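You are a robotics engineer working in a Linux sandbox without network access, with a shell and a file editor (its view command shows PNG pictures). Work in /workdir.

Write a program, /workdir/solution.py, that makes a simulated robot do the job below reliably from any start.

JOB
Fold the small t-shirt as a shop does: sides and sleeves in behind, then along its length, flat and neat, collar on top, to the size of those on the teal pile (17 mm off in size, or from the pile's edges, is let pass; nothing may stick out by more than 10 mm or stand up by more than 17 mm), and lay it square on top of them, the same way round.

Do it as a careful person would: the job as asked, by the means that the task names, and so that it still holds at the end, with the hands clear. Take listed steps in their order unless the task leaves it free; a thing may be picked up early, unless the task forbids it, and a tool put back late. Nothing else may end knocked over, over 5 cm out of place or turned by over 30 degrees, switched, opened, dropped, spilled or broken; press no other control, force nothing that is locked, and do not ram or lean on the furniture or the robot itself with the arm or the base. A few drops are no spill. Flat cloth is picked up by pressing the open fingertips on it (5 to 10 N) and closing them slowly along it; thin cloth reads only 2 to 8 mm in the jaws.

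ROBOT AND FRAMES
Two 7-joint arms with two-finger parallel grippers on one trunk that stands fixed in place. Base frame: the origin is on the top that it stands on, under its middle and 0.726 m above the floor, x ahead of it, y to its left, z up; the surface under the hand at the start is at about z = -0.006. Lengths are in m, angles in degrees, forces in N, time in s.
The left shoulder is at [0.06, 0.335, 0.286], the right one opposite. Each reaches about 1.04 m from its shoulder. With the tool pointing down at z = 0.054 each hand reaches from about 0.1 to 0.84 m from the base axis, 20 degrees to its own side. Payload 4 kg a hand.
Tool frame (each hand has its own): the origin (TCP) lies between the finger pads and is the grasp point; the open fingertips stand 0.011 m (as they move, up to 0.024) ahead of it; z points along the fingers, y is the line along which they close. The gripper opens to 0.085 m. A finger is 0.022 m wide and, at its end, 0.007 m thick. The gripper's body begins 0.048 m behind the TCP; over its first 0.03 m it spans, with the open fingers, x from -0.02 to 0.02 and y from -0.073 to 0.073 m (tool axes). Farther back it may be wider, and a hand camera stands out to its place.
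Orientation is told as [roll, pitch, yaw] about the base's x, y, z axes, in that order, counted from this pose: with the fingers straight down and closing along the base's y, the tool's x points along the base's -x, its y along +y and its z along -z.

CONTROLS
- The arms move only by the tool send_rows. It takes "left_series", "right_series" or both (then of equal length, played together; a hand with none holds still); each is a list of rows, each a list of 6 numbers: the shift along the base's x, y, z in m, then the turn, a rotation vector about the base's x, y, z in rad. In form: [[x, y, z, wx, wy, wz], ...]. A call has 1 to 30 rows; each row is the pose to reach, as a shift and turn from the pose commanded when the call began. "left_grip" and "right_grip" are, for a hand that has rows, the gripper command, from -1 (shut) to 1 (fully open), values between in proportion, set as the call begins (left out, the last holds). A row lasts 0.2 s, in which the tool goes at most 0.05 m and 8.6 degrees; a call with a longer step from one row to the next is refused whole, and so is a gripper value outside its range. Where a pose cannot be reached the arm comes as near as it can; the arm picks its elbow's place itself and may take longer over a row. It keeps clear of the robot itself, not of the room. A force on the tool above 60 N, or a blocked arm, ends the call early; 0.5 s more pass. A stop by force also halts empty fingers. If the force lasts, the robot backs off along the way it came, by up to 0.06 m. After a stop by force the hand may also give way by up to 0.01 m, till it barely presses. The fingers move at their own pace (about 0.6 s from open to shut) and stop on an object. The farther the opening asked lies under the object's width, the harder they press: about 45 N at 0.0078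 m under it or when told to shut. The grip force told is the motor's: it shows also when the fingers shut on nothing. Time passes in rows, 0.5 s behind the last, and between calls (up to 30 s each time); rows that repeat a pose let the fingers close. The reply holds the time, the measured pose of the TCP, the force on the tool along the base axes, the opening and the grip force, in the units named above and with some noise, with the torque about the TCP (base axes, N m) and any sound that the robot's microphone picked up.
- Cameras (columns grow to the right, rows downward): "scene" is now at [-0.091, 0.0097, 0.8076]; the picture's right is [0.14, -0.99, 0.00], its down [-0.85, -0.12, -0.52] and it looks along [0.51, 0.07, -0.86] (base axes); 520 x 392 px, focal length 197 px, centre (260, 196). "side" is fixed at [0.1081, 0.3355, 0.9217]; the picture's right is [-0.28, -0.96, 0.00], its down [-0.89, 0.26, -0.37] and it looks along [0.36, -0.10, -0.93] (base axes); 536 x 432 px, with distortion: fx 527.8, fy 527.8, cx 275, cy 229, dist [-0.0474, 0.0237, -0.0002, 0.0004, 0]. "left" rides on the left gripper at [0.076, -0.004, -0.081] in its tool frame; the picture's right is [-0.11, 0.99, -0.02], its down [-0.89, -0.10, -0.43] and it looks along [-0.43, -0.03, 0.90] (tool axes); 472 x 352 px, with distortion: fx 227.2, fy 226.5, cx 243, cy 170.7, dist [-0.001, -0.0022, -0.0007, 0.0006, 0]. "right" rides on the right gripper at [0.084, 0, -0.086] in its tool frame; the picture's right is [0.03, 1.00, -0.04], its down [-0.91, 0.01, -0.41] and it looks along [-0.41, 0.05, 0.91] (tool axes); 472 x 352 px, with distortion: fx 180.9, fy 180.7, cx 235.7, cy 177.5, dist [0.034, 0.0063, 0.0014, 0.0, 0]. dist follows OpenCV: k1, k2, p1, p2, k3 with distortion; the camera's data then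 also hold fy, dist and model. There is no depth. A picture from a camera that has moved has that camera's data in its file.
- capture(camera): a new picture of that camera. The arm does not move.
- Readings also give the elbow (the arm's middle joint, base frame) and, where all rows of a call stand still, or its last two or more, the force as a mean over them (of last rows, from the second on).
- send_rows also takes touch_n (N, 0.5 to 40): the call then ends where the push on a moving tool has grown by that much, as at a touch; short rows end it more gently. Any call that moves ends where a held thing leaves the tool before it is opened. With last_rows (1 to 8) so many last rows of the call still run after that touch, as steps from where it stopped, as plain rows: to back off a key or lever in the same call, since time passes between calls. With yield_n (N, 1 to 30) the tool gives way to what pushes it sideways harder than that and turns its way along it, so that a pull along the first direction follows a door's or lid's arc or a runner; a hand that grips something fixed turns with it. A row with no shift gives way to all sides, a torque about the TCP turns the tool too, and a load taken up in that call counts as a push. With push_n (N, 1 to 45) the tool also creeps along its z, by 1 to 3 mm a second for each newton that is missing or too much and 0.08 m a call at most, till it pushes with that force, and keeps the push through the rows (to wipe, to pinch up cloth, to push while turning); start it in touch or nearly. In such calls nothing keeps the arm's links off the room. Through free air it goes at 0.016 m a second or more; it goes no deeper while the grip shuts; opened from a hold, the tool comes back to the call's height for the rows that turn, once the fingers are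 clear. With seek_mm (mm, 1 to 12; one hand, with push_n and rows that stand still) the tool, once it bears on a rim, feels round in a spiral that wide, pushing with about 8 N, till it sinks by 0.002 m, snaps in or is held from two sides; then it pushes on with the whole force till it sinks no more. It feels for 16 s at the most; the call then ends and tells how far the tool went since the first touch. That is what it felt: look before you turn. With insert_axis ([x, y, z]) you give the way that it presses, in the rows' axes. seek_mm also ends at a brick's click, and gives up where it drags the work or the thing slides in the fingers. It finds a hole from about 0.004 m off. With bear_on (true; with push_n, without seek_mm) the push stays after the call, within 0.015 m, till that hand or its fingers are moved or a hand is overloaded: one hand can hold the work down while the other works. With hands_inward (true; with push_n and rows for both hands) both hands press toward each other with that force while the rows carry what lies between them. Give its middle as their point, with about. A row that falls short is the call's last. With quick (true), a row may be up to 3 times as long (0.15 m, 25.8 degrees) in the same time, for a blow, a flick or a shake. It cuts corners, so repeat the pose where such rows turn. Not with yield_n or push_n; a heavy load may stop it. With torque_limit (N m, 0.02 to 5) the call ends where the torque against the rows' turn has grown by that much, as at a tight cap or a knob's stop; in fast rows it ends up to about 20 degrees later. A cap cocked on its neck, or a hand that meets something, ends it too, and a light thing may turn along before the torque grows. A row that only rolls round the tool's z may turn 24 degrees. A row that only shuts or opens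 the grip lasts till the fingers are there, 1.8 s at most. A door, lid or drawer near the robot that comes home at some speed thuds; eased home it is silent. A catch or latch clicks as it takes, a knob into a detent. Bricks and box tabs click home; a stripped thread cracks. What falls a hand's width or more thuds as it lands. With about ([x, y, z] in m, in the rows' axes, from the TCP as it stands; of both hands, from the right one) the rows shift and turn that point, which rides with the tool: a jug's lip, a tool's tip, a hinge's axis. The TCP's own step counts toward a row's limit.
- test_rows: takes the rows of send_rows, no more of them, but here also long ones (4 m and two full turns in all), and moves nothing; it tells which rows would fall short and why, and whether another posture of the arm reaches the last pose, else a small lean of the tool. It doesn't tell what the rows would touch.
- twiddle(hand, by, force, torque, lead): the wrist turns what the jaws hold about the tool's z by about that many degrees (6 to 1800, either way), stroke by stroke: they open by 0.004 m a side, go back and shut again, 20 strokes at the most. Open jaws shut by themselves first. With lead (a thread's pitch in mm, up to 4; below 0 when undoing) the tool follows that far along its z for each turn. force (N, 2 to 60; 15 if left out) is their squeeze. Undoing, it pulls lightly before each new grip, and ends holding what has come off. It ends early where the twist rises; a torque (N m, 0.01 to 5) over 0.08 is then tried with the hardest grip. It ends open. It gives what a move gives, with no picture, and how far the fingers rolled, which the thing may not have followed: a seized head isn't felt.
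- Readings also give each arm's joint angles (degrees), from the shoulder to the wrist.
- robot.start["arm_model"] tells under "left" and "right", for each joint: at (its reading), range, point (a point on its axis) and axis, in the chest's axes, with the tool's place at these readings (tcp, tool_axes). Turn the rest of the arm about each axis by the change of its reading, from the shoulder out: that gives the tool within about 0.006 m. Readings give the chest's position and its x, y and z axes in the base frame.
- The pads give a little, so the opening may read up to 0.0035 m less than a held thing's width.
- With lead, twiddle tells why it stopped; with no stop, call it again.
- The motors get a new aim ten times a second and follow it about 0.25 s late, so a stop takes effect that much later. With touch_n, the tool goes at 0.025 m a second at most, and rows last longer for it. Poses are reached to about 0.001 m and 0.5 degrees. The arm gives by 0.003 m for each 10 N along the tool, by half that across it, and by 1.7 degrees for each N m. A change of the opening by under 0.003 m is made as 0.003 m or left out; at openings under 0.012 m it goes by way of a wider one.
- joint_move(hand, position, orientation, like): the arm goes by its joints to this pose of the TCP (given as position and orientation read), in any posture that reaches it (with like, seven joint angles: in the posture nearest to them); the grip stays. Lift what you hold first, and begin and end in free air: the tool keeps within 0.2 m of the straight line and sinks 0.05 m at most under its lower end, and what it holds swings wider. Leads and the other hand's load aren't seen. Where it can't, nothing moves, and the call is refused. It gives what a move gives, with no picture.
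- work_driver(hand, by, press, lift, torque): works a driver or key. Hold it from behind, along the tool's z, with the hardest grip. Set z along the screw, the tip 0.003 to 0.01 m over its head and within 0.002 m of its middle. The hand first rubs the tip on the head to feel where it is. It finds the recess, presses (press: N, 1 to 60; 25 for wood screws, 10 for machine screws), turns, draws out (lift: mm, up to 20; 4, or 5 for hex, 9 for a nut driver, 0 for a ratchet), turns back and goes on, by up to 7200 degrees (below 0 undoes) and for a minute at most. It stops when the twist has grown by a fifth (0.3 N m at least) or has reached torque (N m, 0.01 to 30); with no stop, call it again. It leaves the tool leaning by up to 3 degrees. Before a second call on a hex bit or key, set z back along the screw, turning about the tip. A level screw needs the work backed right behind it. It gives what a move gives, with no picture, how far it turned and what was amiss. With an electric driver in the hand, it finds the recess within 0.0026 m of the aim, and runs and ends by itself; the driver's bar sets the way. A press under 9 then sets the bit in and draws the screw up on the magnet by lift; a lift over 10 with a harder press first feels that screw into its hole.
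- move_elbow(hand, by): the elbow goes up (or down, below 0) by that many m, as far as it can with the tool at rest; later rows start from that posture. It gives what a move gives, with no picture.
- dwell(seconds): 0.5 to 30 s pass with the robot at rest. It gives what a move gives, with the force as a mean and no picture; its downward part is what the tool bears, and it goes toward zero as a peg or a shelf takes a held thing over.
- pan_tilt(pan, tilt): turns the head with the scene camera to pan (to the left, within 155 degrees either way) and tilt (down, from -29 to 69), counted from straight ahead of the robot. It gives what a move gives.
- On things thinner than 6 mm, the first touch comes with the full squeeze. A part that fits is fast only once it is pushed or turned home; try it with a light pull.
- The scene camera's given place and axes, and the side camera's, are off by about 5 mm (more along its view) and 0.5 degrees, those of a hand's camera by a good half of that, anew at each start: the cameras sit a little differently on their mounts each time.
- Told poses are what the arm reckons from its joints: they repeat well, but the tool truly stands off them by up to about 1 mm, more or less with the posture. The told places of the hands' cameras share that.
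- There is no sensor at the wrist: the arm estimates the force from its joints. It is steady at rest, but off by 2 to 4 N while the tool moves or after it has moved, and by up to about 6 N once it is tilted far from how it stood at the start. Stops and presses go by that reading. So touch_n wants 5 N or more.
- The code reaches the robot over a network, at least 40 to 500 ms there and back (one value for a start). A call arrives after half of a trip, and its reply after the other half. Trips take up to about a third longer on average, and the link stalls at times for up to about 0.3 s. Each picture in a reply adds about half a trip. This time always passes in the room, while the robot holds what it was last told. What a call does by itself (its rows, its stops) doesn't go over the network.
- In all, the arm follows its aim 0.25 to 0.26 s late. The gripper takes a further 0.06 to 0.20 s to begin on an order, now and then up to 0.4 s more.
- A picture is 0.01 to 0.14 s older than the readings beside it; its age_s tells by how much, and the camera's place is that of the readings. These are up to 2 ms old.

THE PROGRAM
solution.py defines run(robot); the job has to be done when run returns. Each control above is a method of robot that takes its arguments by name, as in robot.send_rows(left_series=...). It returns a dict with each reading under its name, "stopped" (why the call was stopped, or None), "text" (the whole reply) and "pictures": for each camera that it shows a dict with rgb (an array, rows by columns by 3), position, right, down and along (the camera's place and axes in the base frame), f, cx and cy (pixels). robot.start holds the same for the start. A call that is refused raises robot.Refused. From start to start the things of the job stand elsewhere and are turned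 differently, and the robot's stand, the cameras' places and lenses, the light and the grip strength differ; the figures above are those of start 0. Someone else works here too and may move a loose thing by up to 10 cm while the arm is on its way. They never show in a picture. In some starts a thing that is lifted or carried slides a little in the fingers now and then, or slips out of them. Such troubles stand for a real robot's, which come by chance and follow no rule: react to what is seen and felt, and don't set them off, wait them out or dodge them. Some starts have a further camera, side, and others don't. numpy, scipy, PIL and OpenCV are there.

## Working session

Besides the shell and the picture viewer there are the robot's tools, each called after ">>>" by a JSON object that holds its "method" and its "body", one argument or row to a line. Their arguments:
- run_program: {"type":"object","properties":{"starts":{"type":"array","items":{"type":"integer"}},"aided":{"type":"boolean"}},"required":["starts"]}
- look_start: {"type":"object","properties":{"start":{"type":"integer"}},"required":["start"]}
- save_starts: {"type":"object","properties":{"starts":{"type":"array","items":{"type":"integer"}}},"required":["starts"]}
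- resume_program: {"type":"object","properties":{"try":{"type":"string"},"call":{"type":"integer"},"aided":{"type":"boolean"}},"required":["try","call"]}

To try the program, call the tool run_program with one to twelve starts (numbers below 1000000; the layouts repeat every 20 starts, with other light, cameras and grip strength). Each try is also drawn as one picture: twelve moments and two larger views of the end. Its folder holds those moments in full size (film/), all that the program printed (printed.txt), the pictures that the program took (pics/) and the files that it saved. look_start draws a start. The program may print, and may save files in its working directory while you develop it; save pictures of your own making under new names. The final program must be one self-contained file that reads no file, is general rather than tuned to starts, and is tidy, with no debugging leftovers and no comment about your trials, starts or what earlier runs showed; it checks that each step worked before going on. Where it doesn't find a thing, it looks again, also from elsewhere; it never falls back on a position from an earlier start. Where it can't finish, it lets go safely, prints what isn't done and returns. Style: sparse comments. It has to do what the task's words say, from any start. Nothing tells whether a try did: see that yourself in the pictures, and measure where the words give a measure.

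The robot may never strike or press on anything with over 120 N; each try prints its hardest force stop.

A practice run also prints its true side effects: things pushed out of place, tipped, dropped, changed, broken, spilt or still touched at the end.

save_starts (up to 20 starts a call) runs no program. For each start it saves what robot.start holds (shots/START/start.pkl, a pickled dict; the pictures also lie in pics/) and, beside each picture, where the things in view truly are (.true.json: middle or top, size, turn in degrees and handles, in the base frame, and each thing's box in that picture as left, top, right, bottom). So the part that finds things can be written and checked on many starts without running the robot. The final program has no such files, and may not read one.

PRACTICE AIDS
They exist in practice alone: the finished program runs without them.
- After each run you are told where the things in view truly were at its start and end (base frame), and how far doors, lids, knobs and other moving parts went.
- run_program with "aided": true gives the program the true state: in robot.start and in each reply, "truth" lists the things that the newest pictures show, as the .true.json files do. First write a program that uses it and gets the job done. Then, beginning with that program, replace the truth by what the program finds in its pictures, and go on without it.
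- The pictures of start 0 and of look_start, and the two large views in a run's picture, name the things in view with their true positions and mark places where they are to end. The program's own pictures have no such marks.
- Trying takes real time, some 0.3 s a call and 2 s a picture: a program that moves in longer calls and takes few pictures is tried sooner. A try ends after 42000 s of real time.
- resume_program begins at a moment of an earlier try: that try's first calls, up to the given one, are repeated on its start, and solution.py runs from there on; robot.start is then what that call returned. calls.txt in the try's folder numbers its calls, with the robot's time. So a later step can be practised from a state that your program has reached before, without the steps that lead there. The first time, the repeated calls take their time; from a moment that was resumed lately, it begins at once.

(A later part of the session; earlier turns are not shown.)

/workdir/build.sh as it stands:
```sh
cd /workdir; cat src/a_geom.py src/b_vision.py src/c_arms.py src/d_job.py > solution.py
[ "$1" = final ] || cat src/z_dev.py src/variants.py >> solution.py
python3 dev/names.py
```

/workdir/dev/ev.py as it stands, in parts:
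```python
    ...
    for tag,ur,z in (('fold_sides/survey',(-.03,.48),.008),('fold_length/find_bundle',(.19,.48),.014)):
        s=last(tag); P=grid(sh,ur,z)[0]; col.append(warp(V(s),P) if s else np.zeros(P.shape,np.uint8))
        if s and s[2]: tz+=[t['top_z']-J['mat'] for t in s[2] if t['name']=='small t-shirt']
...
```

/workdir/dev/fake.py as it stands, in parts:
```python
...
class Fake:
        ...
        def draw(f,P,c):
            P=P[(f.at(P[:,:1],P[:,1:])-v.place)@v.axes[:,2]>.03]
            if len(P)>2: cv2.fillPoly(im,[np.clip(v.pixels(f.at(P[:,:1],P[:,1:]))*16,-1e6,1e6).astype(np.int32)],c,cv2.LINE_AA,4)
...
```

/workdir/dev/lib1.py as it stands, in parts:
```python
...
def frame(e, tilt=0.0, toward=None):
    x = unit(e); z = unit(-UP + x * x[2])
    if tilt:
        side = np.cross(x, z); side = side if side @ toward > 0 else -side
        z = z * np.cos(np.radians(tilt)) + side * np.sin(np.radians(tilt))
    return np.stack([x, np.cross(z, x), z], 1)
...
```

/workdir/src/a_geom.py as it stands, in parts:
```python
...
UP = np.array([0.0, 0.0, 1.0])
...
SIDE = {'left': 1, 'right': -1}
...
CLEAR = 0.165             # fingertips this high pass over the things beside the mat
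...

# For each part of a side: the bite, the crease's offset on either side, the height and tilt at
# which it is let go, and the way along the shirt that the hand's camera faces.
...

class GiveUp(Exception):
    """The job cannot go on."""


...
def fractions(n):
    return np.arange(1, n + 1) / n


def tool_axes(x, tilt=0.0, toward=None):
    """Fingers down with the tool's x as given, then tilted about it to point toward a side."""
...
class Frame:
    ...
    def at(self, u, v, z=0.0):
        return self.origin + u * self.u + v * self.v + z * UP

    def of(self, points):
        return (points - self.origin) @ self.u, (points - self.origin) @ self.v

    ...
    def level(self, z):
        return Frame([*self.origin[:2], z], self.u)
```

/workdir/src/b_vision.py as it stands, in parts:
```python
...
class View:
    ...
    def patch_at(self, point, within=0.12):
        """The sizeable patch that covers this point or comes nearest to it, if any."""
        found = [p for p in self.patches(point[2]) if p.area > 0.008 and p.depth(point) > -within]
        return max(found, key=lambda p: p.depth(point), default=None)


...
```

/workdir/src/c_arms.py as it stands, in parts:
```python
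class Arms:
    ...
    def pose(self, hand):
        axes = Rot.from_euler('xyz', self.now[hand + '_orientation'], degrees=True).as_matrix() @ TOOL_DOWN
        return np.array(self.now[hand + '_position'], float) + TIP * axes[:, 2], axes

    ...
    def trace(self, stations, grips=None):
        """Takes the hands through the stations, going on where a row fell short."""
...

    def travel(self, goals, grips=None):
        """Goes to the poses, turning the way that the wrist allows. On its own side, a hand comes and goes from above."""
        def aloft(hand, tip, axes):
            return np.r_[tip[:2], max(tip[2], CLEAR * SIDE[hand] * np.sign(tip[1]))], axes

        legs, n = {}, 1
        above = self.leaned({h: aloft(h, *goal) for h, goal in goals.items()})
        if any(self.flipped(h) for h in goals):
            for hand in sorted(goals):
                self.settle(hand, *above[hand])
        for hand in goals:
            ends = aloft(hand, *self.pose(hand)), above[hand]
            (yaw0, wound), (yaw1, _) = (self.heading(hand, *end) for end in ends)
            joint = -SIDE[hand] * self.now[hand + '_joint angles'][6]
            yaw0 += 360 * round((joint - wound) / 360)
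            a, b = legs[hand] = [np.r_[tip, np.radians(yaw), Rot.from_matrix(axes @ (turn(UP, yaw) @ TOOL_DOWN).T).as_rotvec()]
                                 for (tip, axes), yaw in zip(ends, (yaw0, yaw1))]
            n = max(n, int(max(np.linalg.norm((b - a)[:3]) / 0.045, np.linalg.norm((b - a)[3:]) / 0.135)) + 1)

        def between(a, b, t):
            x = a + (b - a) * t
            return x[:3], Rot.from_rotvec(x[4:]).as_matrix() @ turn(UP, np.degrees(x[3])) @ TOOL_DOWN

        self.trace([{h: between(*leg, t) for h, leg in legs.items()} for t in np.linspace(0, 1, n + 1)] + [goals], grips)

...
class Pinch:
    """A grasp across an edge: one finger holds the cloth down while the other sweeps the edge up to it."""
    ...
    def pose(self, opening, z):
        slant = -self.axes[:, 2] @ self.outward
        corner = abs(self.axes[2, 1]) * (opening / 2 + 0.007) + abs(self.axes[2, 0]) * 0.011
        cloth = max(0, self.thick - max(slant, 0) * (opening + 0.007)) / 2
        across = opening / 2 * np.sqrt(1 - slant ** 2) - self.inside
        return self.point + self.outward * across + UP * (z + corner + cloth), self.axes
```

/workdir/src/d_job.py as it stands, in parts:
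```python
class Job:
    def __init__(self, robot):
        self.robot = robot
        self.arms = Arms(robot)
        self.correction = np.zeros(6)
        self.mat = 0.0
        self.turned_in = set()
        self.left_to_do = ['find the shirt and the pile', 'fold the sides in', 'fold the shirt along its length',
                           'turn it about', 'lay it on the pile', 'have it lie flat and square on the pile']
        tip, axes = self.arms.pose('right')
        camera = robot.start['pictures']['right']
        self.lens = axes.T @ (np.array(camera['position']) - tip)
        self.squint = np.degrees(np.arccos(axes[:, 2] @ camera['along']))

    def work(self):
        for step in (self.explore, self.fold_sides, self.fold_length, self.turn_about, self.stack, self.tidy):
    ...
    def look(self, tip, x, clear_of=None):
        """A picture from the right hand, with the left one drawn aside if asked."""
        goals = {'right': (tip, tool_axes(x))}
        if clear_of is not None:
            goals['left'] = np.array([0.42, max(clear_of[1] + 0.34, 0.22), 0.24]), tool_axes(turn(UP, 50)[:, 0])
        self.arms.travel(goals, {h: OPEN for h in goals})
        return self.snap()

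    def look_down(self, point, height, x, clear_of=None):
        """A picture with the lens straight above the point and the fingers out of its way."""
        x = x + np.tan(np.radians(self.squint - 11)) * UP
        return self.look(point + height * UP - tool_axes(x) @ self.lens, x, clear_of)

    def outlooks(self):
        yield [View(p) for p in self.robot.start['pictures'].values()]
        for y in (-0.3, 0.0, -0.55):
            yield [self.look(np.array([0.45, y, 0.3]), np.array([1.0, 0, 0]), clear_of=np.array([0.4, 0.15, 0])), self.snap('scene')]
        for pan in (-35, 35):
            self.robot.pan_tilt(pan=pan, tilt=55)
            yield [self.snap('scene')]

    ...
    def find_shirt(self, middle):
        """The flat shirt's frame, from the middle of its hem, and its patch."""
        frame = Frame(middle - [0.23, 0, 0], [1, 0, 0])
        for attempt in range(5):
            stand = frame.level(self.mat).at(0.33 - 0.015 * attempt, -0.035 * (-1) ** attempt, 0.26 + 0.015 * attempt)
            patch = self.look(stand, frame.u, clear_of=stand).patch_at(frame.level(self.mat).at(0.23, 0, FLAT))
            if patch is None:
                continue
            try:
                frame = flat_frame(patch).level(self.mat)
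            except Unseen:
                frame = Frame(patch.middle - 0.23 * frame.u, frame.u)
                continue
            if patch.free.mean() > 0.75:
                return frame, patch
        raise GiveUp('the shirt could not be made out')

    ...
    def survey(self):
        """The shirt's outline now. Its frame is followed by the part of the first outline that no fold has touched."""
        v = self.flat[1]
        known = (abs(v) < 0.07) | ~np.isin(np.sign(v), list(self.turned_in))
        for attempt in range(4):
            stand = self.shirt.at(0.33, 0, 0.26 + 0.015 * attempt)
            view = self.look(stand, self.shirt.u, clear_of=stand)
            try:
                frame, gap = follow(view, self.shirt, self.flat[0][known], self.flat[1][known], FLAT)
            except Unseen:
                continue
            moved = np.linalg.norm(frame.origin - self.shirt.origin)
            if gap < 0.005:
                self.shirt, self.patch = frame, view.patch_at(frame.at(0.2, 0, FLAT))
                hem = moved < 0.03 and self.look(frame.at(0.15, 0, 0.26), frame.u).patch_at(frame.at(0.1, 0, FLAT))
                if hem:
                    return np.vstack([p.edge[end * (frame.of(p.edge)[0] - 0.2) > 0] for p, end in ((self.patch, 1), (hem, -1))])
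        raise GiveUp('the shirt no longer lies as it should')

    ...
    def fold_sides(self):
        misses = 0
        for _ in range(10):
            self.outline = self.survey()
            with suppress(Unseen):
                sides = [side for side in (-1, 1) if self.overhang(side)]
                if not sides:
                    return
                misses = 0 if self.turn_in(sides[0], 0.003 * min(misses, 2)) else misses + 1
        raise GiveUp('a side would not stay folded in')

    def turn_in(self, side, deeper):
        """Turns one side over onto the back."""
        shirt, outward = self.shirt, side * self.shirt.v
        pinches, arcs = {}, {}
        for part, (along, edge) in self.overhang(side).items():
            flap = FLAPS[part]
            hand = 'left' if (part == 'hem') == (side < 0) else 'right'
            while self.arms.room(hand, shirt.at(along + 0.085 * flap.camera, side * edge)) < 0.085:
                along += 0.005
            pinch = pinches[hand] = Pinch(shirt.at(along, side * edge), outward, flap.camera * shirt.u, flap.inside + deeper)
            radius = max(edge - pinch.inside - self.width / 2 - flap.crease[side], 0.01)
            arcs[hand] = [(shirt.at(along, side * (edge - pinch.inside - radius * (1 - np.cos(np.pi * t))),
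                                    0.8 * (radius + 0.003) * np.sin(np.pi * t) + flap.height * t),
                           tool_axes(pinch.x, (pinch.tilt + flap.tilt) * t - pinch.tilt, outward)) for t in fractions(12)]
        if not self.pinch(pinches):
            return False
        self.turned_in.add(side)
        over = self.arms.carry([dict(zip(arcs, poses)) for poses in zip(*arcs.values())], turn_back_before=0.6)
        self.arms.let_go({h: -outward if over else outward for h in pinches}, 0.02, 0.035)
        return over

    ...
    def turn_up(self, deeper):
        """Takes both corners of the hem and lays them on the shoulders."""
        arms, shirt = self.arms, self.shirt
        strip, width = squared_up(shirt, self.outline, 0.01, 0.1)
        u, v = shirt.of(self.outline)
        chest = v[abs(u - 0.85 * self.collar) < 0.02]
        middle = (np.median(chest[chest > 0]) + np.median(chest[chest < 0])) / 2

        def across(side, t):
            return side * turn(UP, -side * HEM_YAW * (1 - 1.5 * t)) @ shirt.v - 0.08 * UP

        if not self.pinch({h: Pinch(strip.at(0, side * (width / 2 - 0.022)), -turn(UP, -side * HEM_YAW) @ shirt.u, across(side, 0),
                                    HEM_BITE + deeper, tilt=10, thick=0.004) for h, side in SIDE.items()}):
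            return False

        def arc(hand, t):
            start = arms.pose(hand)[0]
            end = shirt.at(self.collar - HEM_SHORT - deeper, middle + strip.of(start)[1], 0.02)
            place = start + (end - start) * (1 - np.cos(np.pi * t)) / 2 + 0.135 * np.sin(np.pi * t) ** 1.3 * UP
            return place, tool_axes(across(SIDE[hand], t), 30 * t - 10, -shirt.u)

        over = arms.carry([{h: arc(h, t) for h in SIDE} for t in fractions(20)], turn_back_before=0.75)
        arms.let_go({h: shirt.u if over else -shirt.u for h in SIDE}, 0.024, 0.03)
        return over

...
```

```bash
cd /workdir && python3 - <<'E'
p='src/a_geom.py'; s=open(p).read()
old=s[s.index("# For each part of a side"):s.index("\n\nclass GiveUp")]
new='''# For each part of a side: the bite, the crease's offset and the last inward draw on either side, the
# height and tilt at which it is let go, and the way along the shirt that the hand's camera faces.
Flap = namedtuple('Flap', 'inside crease draw height tilt camera')
FLAPS = {'hem': Flap(0.028, crease={-1: -0.015, 1: -0.009}, draw={-1: 0.016, 1: 0.004}, height=0.012, tilt=4, camera=-1),
         'sleeve': Flap(0.024, crease={-1: 0.007, 1: 0.007}, draw={-1: 0, 1: 0}, height=0.018, tilt=15, camera=1)}
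'''
s=s.replace(old,new)
open(p,'w').write(s)

p='src/c_arms.py'; s=open(p).read()
old=s[s.index("    def travel(self"):s.index("        legs, n = {}, 1")]
new='''    def aloft(self, hand, tip, axes):
        """The pose raised clear of things that stand about. A hand that reaches across stays low, under the other arm."""
        return np.r_[tip[:2], max(tip[2], CLEAR * SIDE[hand] * np.sign(tip[1]))], axes

    def travel(self, goals, grips=None):
        """Comes to the poses from above, turning the way that the wrist allows."""
'''
s=s.replace(old,new).replace("{h: aloft(h, *goal)","{h: self.aloft(h, *goal)").replace("aloft(hand, *self.pose(hand)), above","self.pose(hand), above").replace("np.linspace(0, 1, n + 1)] + [goals]","fractions(n)] + [goals]")
open(p,'w').write(s)

p='src/d_job.py'; s=open(p).read()
s=s.replace("Pinch(strip.at(0, side","Pinch(strip.at(-0.002, side")
s=s.replace("""outward)) for t in fractions(12)]
        if not self.pinch""","""outward)) for t in fractions(12)]
            end, axes = arcs[hand][-1]
            arcs[hand] += [(end - outward * flap.draw[side] * t, axes) for t in (0, 0, 0.5, 1)]
        if not self.pinch""").replace("turn_back_before=0.6","turn_back_before=0.45")
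s=s.replace("""else misses + 1
""","""else misses + 1
            if misses:
                arms.trace([{h: arms.aloft(h, *arms.pose(h)) for h in SIDE}])
""").replace("        misses = 0\n        for _ in range(10)","        arms, misses = self.arms, 0\n        for _ in range(10)")
s=s.replace("""        self.squint = np.degrees(np.arccos(axes[:, 2] @ camera['along']))
""","""        self.squint = np.degrees(np.arccos(axes[:, 2] @ camera['along']))
        self.half_view = np.degrees(np.arctan2(camera['cy'] - 12, camera['f']))
""")
old=s[s.index("    def look_down(self"):s.index("    def outlooks")]
new='''    def look_down(self, point, height, x, clear_of=None, back=11):
        """A picture with the lens straight above the point, looking back by so many degrees."""
        x = x + np.tan(np.radians(self.squint - back)) * UP
        return self.look(point + height * UP - tool_axes(x) @ self.lens, x, clear_of)

    def look_along(self, shirt, aside, height):
        """A picture of the shirt's whole length."""
        point = shirt.level(self.mat).at(0.37, aside)
        return self.look_down(point, height, shirt.u, clear_of=point, back=self.half_view - 18)

'''
s=s.replace(old,new)
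s=s.replace("""            stand = frame.level(self.mat).at(0.33 - 0.015 * attempt, -0.035 * (-1) ** attempt, 0.26 + 0.015 * attempt)
            patch = self.look(stand, frame.u, clear_of=stand).patch_at(""","""            patch = self.look_along(frame, -0.05 * (-1) ** attempt, 0.39 + 0.015 * attempt).patch_at(""")
s=s.replace("""            if patch.free.mean() > 0.75:
                return frame, patch""","""            if patch.free.mean() > 0.7 and frame.of(patch.outline[~patch.free])[0].max(initial=0) < 0.24:
                return frame, patch""")
s=s.replace("""            stand = self.shirt.at(0.33, 0, 0.26 + 0.015 * attempt)
            view = self.look(stand, self.shirt.u, clear_of=stand)
""","""            view = self.look_along(self.shirt, 0, 0.37 + 0.015 * attempt)
""").replace("if gap < 0.005:","if gap < 0.006 + 0.002 * attempt:")
open(p,'w').write(s)
E
sh build.sh; sh dev/all.sh $(seq 140 179) | awk '{if ($3!=5 || $8!=25 || NF>9) print}'
```

```text
undefined set() unused {'__getattr__', 'sys'}
142 227 5 [-1, -1] [-7, 3] 27 []
143 228 5 [-1, -1] [-6, -4] 27 []
144 229 5 [-2, -1] [-7, 1] 27 []
145 242 5 [-1, 0] [0, -7] 27 ["88 stack/carry_over/carry ['fore-upper -13']", "90 stack/carry_over/carry ['fore-upper -14']"]
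147 230 5 [-1, 0] [-6, -3] 26 []
149 231 5 [-2, -1] [-7, 3] 27 []
150 224 5 [-2, 0] [-7, 3] 25 ["22 fold_sides/turn_in/pinch ['fore-upper 4']"]
156 229 5 [-3, 0] [-3, 7] 27 []
158 233 5 [-1, 0] [-7, -1] 26 []
160 231 5 [-1, -1] [-7, -2] 27 []
162 227 5 [-2, 0] [-6, 3] 27 []
167 230 5 [-2, 0] [-6, -3] 26 []
169 230 5 [-1, 0] [-7, 3] 27 []
170 228 5 [-1, 2] [-6, 3] 27 ["26 fold_sides/turn_in/pinch ['fore-upper 8']"]
176 228 5 [-1, -1] [-4, 6] 27 []
```

>>> {"method": "run_program", "body": {
  "starts": [20,30,45,65,29,31,34,43,46],
  "aided": true
}}

```text
start 20: the program ran to its end; ended at 260 s after 111 calls; force stops 0; side effects: none; picture: runs/022_start20/film.png
truly, at the start (base frame, m): small t-shirt middle [0.431, 0.106, 0.0], its own corners (two of the hem, then the upper outer ends) [[0.255, -0.119, 0.0], [0.162, 0.201, 0.0], [0.47, 0.38, 0.001], [0.611, -0.104, 0.001]], the middle of its top edge [0.625, 0.163, 0.0], 100% lying open; easter banner middle [0.387, 0.481, 0.067], turned -72.0 degrees; dark red mat middle [0.438, 0.126, -0.004], turned -85.0 degrees; banner block middle [0.379, 0.507, 0.006], turned -72.0 degrees; plaster lamb middle [0.25, 0.495, 0.034], turned -160.0 degrees; folded t-shirt middle [0.398, -0.35, 0.024]; checked napkin middle [0.544, 0.618, 0.005], its own corners [[0.436, 0.724, -0.005], [0.464, 0.51, -0.005], [0.65, 0.5, -0.005], [0.615, 0.733, -0.005]], 48% lying open
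truly, at the end (base frame, m): small t-shirt middle [0.394, -0.354, 0.04], its own corners (two of the hem, then the upper outer ends) [[0.478, -0.303, 0.037], [0.5, -0.362, 0.037], [0.451, -0.309, 0.047], [0.44, -0.404, 0.045]], the middle of its top edge [0.502, -0.33, 0.036], 26% lying open; folded t-shirt middle [0.397, -0.352, 0.02]; folded t-shirt middle [0.405, -0.354, 0.003]; dark red mat middle [0.438, 0.126, -0.004], turned -85.0 degrees; easter banner middle [0.387, 0.481, 0.067], turned -72.0 degrees; banner block middle [0.379, 0.507, 0.006], turned -72.0 degrees; plaster lamb middle [0.25, 0.495, 0.034], turned -160.0 degrees

start 30: the program ran to its end; ended at 221 s after 109 calls; force stops 0; side effects: none; picture: runs/022_start30/film.png
truly, at the start (base frame, m): small t-shirt middle [0.472, -0.092, 0.003], its own corners (two of the hem, then the upper outer ends) [[0.288, -0.31, 0.002], [0.206, 0.012, 0.003], [0.52, 0.181, 0.003], [0.645, -0.308, 0.003]], the middle of its top edge [0.668, -0.042, 0.002], 100% lying open; folded t-shirt middle [0.476, -0.547, 0.026]; folded t-shirt middle [0.479, -0.555, 0.006]; easter banner middle [0.424, 0.296, 0.07], turned -83.0 degrees; dark red mat middle [0.405, -0.069, -0.001], turned -85.0 degrees; banner block middle [0.42, 0.323, 0.009], turned -83.0 degrees; plaster lamb middle [0.306, 0.314, 0.037], turned -173.0 degrees
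truly, at the end (base frame, m): small t-shirt middle [0.477, -0.543, 0.045], its own corners (two of the hem, then the upper outer ends) [[0.592, -0.532, 0.04], [0.534, -0.62, 0.042], [0.538, -0.516, 0.046], [0.502, -0.619, 0.048]], the middle of its top edge [0.578, -0.601, 0.038], 29% lying open; folded t-shirt middle [0.476, -0.546, 0.023]; easter banner middle [0.424, 0.296, 0.07], turned -83.0 degrees; folded t-shirt middle [0.479, -0.555, 0.006]; banner block middle [0.42, 0.323, 0.009], turned -83.0 degrees; plaster lamb middle [0.306, 0.314, 0.037], turned -173.0 degrees; checked napkin middle [0.595, 0.432, 0.008], its own corners [[0.486, 0.538, -0.003], [0.515, 0.324, -0.003], [0.7, 0.314, -0.003], [0.666, 0.547, -0.003]], 48% lying open; dark red mat middle [0.405, -0.069, -0.001], turned -85.0 degrees; square basket middle [0.35, 0.512, 0.012], turned -80.0 degrees

start 45: the program ran to its end; ended at 219 s after 103 calls; force stops 0; side effects: none; picture: runs/022_start45/film.png
truly, at the start (base frame, m): small t-shirt middle [0.424, 0.062, 0.004], its own corners (two of the hem, then the upper outer ends) [[0.203, -0.119, 0.003], [0.183, 0.214, 0.004], [0.523, 0.321, 0.004], [0.554, -0.183, 0.004]], the middle of its top edge [0.626, 0.074, 0.003], 100% lying open; easter banner middle [0.461, 0.403, 0.07], turned -87.0 degrees; dark red mat middle [0.42, 0.036, -0.001], turned -94.0 degrees; banner block middle [0.46, 0.431, 0.009], turned -87.0 degrees; folded t-shirt middle [0.391, -0.432, 0.027]; plaster lamb middle [0.292, 0.433, 0.037], turned 169.0 degrees; folded t-shirt middle [0.397, -0.427, 0.007]
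truly, at the end (base frame, m): small t-shirt middle [0.386, -0.442, 0.042], its own corners (two of the hem, then the upper outer ends) [[0.333, -0.341, 0.041], [0.427, -0.341, 0.04], [0.357, -0.368, 0.041], [0.43, -0.419, 0.046]], the middle of its top edge [0.386, -0.329, 0.039], 28% lying open; folded t-shirt middle [0.39, -0.435, 0.023]; folded t-shirt middle [0.397, -0.427, 0.006]; easter banner middle [0.461, 0.403, 0.07], turned -87.0 degrees; dark red mat middle [0.42, 0.036, -0.001], turned -94.0 degrees; banner block middle [0.46, 0.431, 0.009], turned -87.0 degrees; plaster lamb middle [0.292, 0.433, 0.037], turned 169.0 degrees; checked napkin middle [0.615, 0.5, 0.009], its own corners [[0.526, 0.623, -0.002], [0.517, 0.407, -0.002], [0.699, 0.366, -0.002], [0.704, 0.601, -0.002]], 48% lying open

start 65: the program ran to its end; ended at 259 s after 111 calls; force stops 0; side effects: none; picture: runs/022_start65/film.png
truly, at the start (base frame, m): small t-shirt middle [0.424, 0.062, 0.004], its own corners (two of the hem, then the upper outer ends) [[0.203, -0.119, 0.003], [0.183, 0.214, 0.004], [0.523, 0.321, 0.004], [0.554, -0.183, 0.004]], the middle of its top edge [0.626, 0.074, 0.003], 100% lying open; easter banner middle [0.461, 0.403, 0.07], turned -87.0 degrees; dark red mat middle [0.42, 0.036, -0.001], turned -94.0 degrees; folded t-shirt middle [0.391, -0.432, 0.027]; folded t-shirt middle [0.397, -0.427, 0.007]; banner block middle [0.46, 0.431, 0.009], turned -87.0 degrees; plaster lamb middle [0.292, 0.433, 0.037], turned 169.0 degrees; checked napkin middle [0.615, 0.5, 0.009], its own corners [[0.526, 0.623, -0.002], [0.517, 0.407, -0.002], [0.699, 0.366, -0.002], [0.704, 0.601, -0.002]], 48% lying open
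truly, at the end (base frame, m): small t-shirt middle [0.381, -0.452, 0.041], its own corners (two of the hem, then the upper outer ends) [[0.328, -0.35, 0.041], [0.415, -0.356, 0.042], [0.346, -0.424, 0.039], [0.438, -0.413, 0.045]], the middle of its top edge [0.376, -0.335, 0.04], 27% lying open; folded t-shirt middle [0.39, -0.436, 0.023]; folded t-shirt middle [0.397, -0.427, 0.006]; easter banner middle [0.461, 0.403, 0.07], turned -87.0 degrees; dark red mat middle [0.42, 0.036, -0.001], turned -94.0 degrees; banner block middle [0.46, 0.431, 0.009], turned -87.0 degrees; plaster lamb middle [0.292, 0.433, 0.037], turned 169.0 degrees; checked napkin middle [0.615, 0.5, 0.009], its own corners [[0.526, 0.623, -0.002], [0.517, 0.407, -0.002], [0.699, 0.366, -0.002], [0.704, 0.601, -0.002]], 48% lying open

start 29: the program ran to its end; ended at 225 s after 103 calls; force stops 0; side effects: none; picture: runs/022_start29/film.png
truly, at the start (base frame, m): small t-shirt middle [0.44, -0.025, 0.002], its own corners (two of the hem, then the upper outer ends) [[0.233, -0.222, 0.002], [0.188, 0.108, 0.002], [0.519, 0.24, 0.003], [0.588, -0.26, 0.003]], the middle of its top edge [0.641, 0.002, 0.002], 100% lying open; easter banner middle [0.408, 0.342, 0.069], turned -87.0 degrees; dark red mat middle [0.41, -0.02, -0.002], turned -83.0 degrees; banner block middle [0.407, 0.369, 0.008], turned -87.0 degrees; plaster lamb middle [0.259, 0.344, 0.036], turned -174.0 degrees; folded t-shirt middle [0.428, -0.484, 0.026]; folded t-shirt middle [0.432, -0.492, 0.006]
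truly, at the end (base frame, m): small t-shirt middle [0.419, -0.48, 0.043], its own corners (two of the hem, then the upper outer ends) [[0.532, -0.504, 0.043], [0.499, -0.563, 0.04], [0.471, -0.449, 0.041], [0.42, -0.54, 0.047]], the middle of its top edge [0.517, -0.531, 0.047], 26% lying open; folded t-shirt middle [0.427, -0.483, 0.023]; easter banner middle [0.408, 0.342, 0.069], turned -87.0 degrees; folded t-shirt middle [0.431, -0.492, 0.005]; banner block middle [0.407, 0.369, 0.008], turned -87.0 degrees; plaster lamb middle [0.259, 0.344, 0.036], turned -174.0 degrees; dark red mat middle [0.41, -0.02, -0.002], turned -83.0 degrees; checked napkin middle [0.565, 0.469, 0.007], its own corners [[0.459, 0.578, -0.003], [0.482, 0.363, -0.003], [0.667, 0.348, -0.003], [0.639, 0.582, -0.003]], 48% lying open; square basket middle [0.312, 0.558, 0.011], turned -80.0 degrees

start 31: the program ran to its end; ended at 249 s after 111 calls; force stops 0; side effects: none; picture: runs/022_start31/film.png
truly, at the start (base frame, m): small t-shirt middle [0.466, 0.079, 0.0], its own corners (two of the hem, then the upper outer ends) [[0.226, -0.075, 0.0], [0.243, 0.257, 0.0], [0.594, 0.325, 0.001], [0.567, -0.179, 0.001]], the middle of its top edge [0.668, 0.068, 0.0], 100% lying open; easter banner middle [0.532, 0.454, 0.067], turned -49.0 degrees; banner block middle [0.514, 0.475, 0.006], turned -49.0 degrees; plaster lamb middle [0.372, 0.486, 0.034], turned 169.0 degrees; dark red mat middle [0.431, 0.1, -0.004], turned -98.0 degrees; folded t-shirt middle [0.429, -0.338, 0.024]; checked napkin middle [0.691, 0.552, 0.005], its own corners [[0.609, 0.68, -0.006], [0.589, 0.465, -0.006], [0.768, 0.414, -0.006], [0.786, 0.649, -0.006]], 48% lying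 open; folded t-shirt middle [0.435, -0.344, 0.004]; square basket middle [0.431, 0.679, 0.009], turned -80.0 degrees
truly, at the end (base frame, m): small t-shirt middle [0.425, -0.335, 0.039], its own corners (two of the hem, then the upper outer ends) [[0.514, -0.275, 0.036], [0.519, -0.379, 0.036], [0.471, -0.292, 0.035], [0.468, -0.395, 0.042]], the middle of its top edge [0.544, -0.336, 0.036], 29% lying open; folded t-shirt middle [0.428, -0.338, 0.02]; folded t-shirt middle [0.435, -0.344, 0.003]; dark red mat middle [0.431, 0.1, -0.004], turned -98.0 degrees; easter banner middle [0.532, 0.454, 0.067], turned -49.0 degrees; plaster lamb middle [0.372, 0.486, 0.034], turned 169.0 degrees; banner block middle [0.514, 0.475, 0.006], turned -49.0 degrees

start 34: the program ran to its end; ended at 212 s after 100 calls; force stops 0; side effects: none; picture: runs/022_start34/film.png
truly, at the start (base frame, m): small t-shirt middle [0.408, 0.099, 0.001], its own corners (two of the hem, then the upper outer ends) [[0.217, -0.114, 0.0], [0.146, 0.212, 0.001], [0.466, 0.37, 0.001], [0.574, -0.124, 0.001]], the middle of its top edge [0.606, 0.142, 0.0], 100% lying open; easter banner middle [0.346, 0.508, 0.067], turned -107.0 degrees; dark red mat middle [0.407, 0.132, -0.004], turned -85.0 degrees; banner block middle [0.353, 0.534, 0.006], turned -106.0 degrees; checked napkin middle [0.538, 0.62, 0.006], its own corners [[0.435, 0.731, -0.005], [0.454, 0.516, -0.005], [0.639, 0.498, -0.005], [0.614, 0.732, -0.005]], 48% lying open; plaster lamb middle [0.227, 0.499, 0.034], turned -146.0 degrees; folded t-shirt middle [0.515, -0.292, 0.024]; square basket middle [0.263, 0.705, 0.009], turned -75.0 degrees; folded t-shirt middle [0.522, -0.296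, 0.004]
truly, at the end (base frame, m): small t-shirt middle [0.503, -0.291, 0.04], its own corners (two of the hem, then the upper outer ends) [[0.604, -0.244, 0.038], [0.605, -0.289, 0.042], [0.521, -0.234, 0.037], [0.538, -0.344, 0.043]], the middle of its top edge [0.613, -0.266, 0.039], 26% lying open; folded t-shirt middle [0.514, -0.292, 0.021]; folded t-shirt middle [0.522, -0.296, 0.003]; dark red mat middle [0.407, 0.132, -0.004], turned -85.0 degrees; easter banner middle [0.346, 0.508, 0.067], turned -107.0 degrees; banner block middle [0.353, 0.534, 0.006], turned -106.0 degrees; plaster lamb middle [0.227, 0.499, 0.034], turned -146.0 degrees

start 43: the program ran to its end; ended at 249 s after 112 calls; force stops 0; side effects: none; picture: runs/022_start43/film.png
truly, at the start (base frame, m): small t-shirt middle [0.478, -0.011, -0.002], its own corners (two of the hem, then the upper outer ends) [[0.267, -0.204, -0.003], [0.228, 0.126, -0.002], [0.561, 0.253, -0.001], [0.621, -0.248, -0.001]], the middle of its top edge [0.678, 0.013, -0.007], 100% lying open; easter banner middle [0.479, 0.365, 0.065], turned -94.0 degrees; banner block middle [0.481, 0.392, 0.004], turned -94.0 degrees; plaster lamb middle [0.316, 0.375, 0.032], turned -180.0 degrees; dark red mat middle [0.394, 0.004, -0.006], turned -87.0 degrees; folded t-shirt middle [0.478, -0.464, 0.021]; folded t-shirt middle [0.486, -0.466, 0.001]; checked napkin middle [0.626, 0.483, 0.003], its own corners [[0.526, 0.597, -0.008], [0.537, 0.382, -0.008], [0.721, 0.357, -0.008], [0.706, 0.592, -0.008]], 48% lying open
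truly, at the end (base frame, m): small t-shirt middle [0.459, -0.465, 0.036], its own corners (two of the hem, then the upper outer ends) [[0.523, -0.376, 0.037], [0.569, -0.443, 0.035], [0.464, -0.408, 0.036], [0.521, -0.471, 0.042]], the middle of its top edge [0.542, -0.392, 0.036], 26% lying open; folded t-shirt middle [0.474, -0.465, 0.018]; folded t-shirt middle [0.486, -0.466, 0.0]; easter banner middle [0.479, 0.365, 0.065], turned -94.0 degrees; plaster lamb middle [0.316, 0.375, 0.032], turned -180.0 degrees; banner block middle [0.481, 0.392, 0.004], turned -94.0 degrees; dark red mat middle [0.394, 0.004, -0.006], turned -87.0 degrees; checked napkin middle [0.626, 0.483, 0.003], its own corners [[0.526, 0.597, -0.008], [0.537, 0.382, -0.008], [0.721, 0.357, -0.008], [0.706, 0.592, -0.008]], 48% lying open; square basket middle [0.376, 0.578, 0.007], turned -91.0 degrees

start 46: the program ran to its end; ended at 261 s after 103 calls; force stops 0; side effects: none; picture: runs/022_start46/film.png
truly, at the start (base frame, m): small t-shirt middle [0.434, -0.099, -0.001], its own corners (two of the hem, then the upper outer ends) [[0.208, -0.273, -0.002], [0.196, 0.059, -0.001], [0.539, 0.157, -0.001], [0.557, -0.347, -0.001]], the middle of its top edge [0.636, -0.092, -0.002], 100% lying open; easter banner middle [0.476, 0.307, 0.066], turned -91.0 degrees; folded t-shirt middle [0.315, -0.518, 0.022]; folded t-shirt middle [0.321, -0.524, 0.002]; banner block middle [0.477, 0.335, 0.005], turned -91.0 degrees; plaster lamb middle [0.309, 0.318, 0.033], turned -167.0 degrees; dark red mat middle [0.412, -0.078, -0.005], turned -93.0 degrees; checked napkin middle [0.629, 0.393, 0.004], its own corners [[0.542, 0.517, -0.007], [0.531,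 0.301, -0.007], [0.712, 0.258, -0.007], [0.72, 0.493, -0.007]], 48% lying open
truly, at the end (base frame, m): small t-shirt middle [0.309, -0.514, 0.04], its own corners (two of the hem, then the upper outer ends) [[0.415, -0.472, 0.036], [0.407, -0.55, 0.037], [0.347, -0.466, 0.037], [0.337, -0.575, 0.042]], the middle of its top edge [0.424, -0.515, 0.035], 27% lying open; folded t-shirt middle [0.314, -0.518, 0.02]; easter banner middle [0.476, 0.307, 0.066], turned -91.0 degrees; folded t-shirt middle [0.321, -0.524, 0.002]; banner block middle [0.477, 0.335, 0.005], turned -91.0 degrees; plaster lamb middle [0.309, 0.318, 0.033], turned -167.0 degrees; checked napkin middle [0.629, 0.393, 0.004], its own corners [[0.542, 0.517, -0.007], [0.531, 0.301, -0.007], [0.712, 0.258, -0.007], [0.72, 0.493, -0.007]], 48% lying open; square basket middle [0.387, 0.508, 0.008], turned -80.0 degrees; dark red mat middle [0.412, -0.078, -0.005], turned -93.0 degrees
```

```bash
cd /workdir && sed -i "s/s=last(tag); P=grid/s=last(tag) if 'survey' not in tag else ([None]*2+[x for x in S if tag in x[3]])[-2]; P=grid/" dev/ev.py && python3 dev/ev.py 022 | cut -c1-210; python3 dev/sv.py 022 | cut -d'|' -f2
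```

```text
== 20 {} T 260 pinches 5
   pile [178, 217, 28] bundle [170, 217] tops [33, 33] over f/c/l/r [4, 7, -7, 18] duck [90, 0] H50/98 [25, 33]
   true c [104, -3] corners [[3, 79], [4, -72], [208, 84], [196, -103]] neck [215, -7] hem [[199, 25], [205, -37]] top/mean [32, 14] pile c [[108, -2]]
== 29 {} T 224 pinches 5
   pile [179, 218, 28] bundle [182, 220] tops [28, 33] over f/c/l/r [3, 8, 0, 9] duck [82, 2] H50/98 [27, 32]
   true c [97, 0] corners [[8, 90], [3, -87], [203, 85], [194, -91]] neck [208, -4] hem [[210, 27], [205, -41]] top/mean [33, 15] pile c [[106, 1]]
== 30 {} T 220 pinches 5
   pile [180, 219, 29] bundle [176, 220] tops [26, 38] over f/c/l/r [-1, 21, 10, 7] duck [96, -1] H50/98 [28, 42]
   true c [106, 4] corners [[7, 77], [9, -76], [214, 92], [208, -94]] neck [223, -3] hem [[205, 65], [191, -40]] top/mean [37, 15] pile c [[107, 1]]
== 31 {} T 248 pinches 5
   pile [180, 219, 27] bundle [181, 228] tops [25, 36] over f/c/l/r [5, 16, 16, 6] duck [98, 6] H50/98 [25, 30]
   true c [105, 3] corners [[10, 87], [6, -79], [218, 93], [211, -95]] neck [224, 4] hem [[193, 64], [200, -40]] top/mean [30, 14] pile c [[108, 0]]
== 34 {} T 211 pinches 5
   pile [179, 219, 26] bundle [175, 216] tops [25, 35] over f/c/l/r [7, 6, 4, 0] duck [82, 9] H50/98 [28, 35]
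   true c [97, 4] corners [[7, 88], [-2, -78], [205, 87], [201, -83]] neck [210, 7] hem [[205, 30], [198, -14]] top/mean [35, 15] pile c [[108, 1]]
== 43 {} T 249 pinches 5
   pile [179, 219, 29] bundle [175, 204] tops [25, 31] over f/c/l/r [10, -1, 14, -4] duck [76, 26] H50/98 [25, 31]
   true c [92, 9] corners [[-4, 87], [1, -81], [206, 86], [186, -81]] neck [201, 30] hem [[192, 53], [198, -28]] top/mean [31, 11] pile c [[105, 1]]
== 45 {} T 218 pinches 5
   pile [179, 217, 25] bundle [175, 212] tops [39, 38] over f/c/l/r [9, 9, 12, 7] duck [88, 7] H50/98 [24, 31]
   true c [100, 5] corners [[-2, 82], [9, -77], [197, 103], [200, -96]] neck [213, 13] hem [[197, 65], [204, -28]] top/mean [32, 15] pile c [[107, 1]]
== 46 {} T 259 pinches 5
   pile [178, 217, 29] bundle [180, 227] tops [26, 41] over f/c/l/r [2, 13, 7, 2] duck [89, 10] H50/98 [27, 33]
   true c [101, 5] corners [[3, 83], [4, -81], [208, 96], [209, -81]] neck [216, 10] hem [[205, 52], [201, -26]] top/mean [32, 14] pile c [[107, 1]]
== 65 {} T 258 pinches 5
   pile [180, 219, 27] bundle [181, 225] tops [34, 39] over f/c/l/r [15, 2, 16, -4] duck [82, 18] H50/98 [26, 31]
   true c [91, 8] corners [[-10, 82], [2, -79], [198, 103], [201, -77]] neck [207, 23] hem [[189, 69], [190, -18]] top/mean [32, 13] pile c [[108, 0]]
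 R [83, 85, 86] L [74, 81, 90] top21 slR[336, 61] top32 slR[335, 60]
 R [86, 89, 94] L [85, 92, 88] top25 slR[341, 58] top28 slR[339, 46]
 R [71, 78, 81] L [82, 87, 86] top23 slR[338, 73] top26 slR[334, 50]
 R [89, 84, 81] L [83, 92, 91] top22 slR[331, 69] top25 slR[330, 55]
 R [84, 84, 86] L [79, 88, 89] top26 slR[336, 59] top25 slR[334, 55]
 R [77, 82, 85] L [90, 95, 91] top26 slR[343, 52] top25 slR[342, 47]
 R [84, 86, 86] L [75, 80, 90] top35 slR[327, 47] top39 slR[329, 44]
 R [87, 86, 87] L [83, 89, 87] top25 slR[334, 65] top26 slR[332, 50]
 R [86, 86, 88] L [88, 92, 90] top25 slR[335, 57] top33 slR[334, 49]
```

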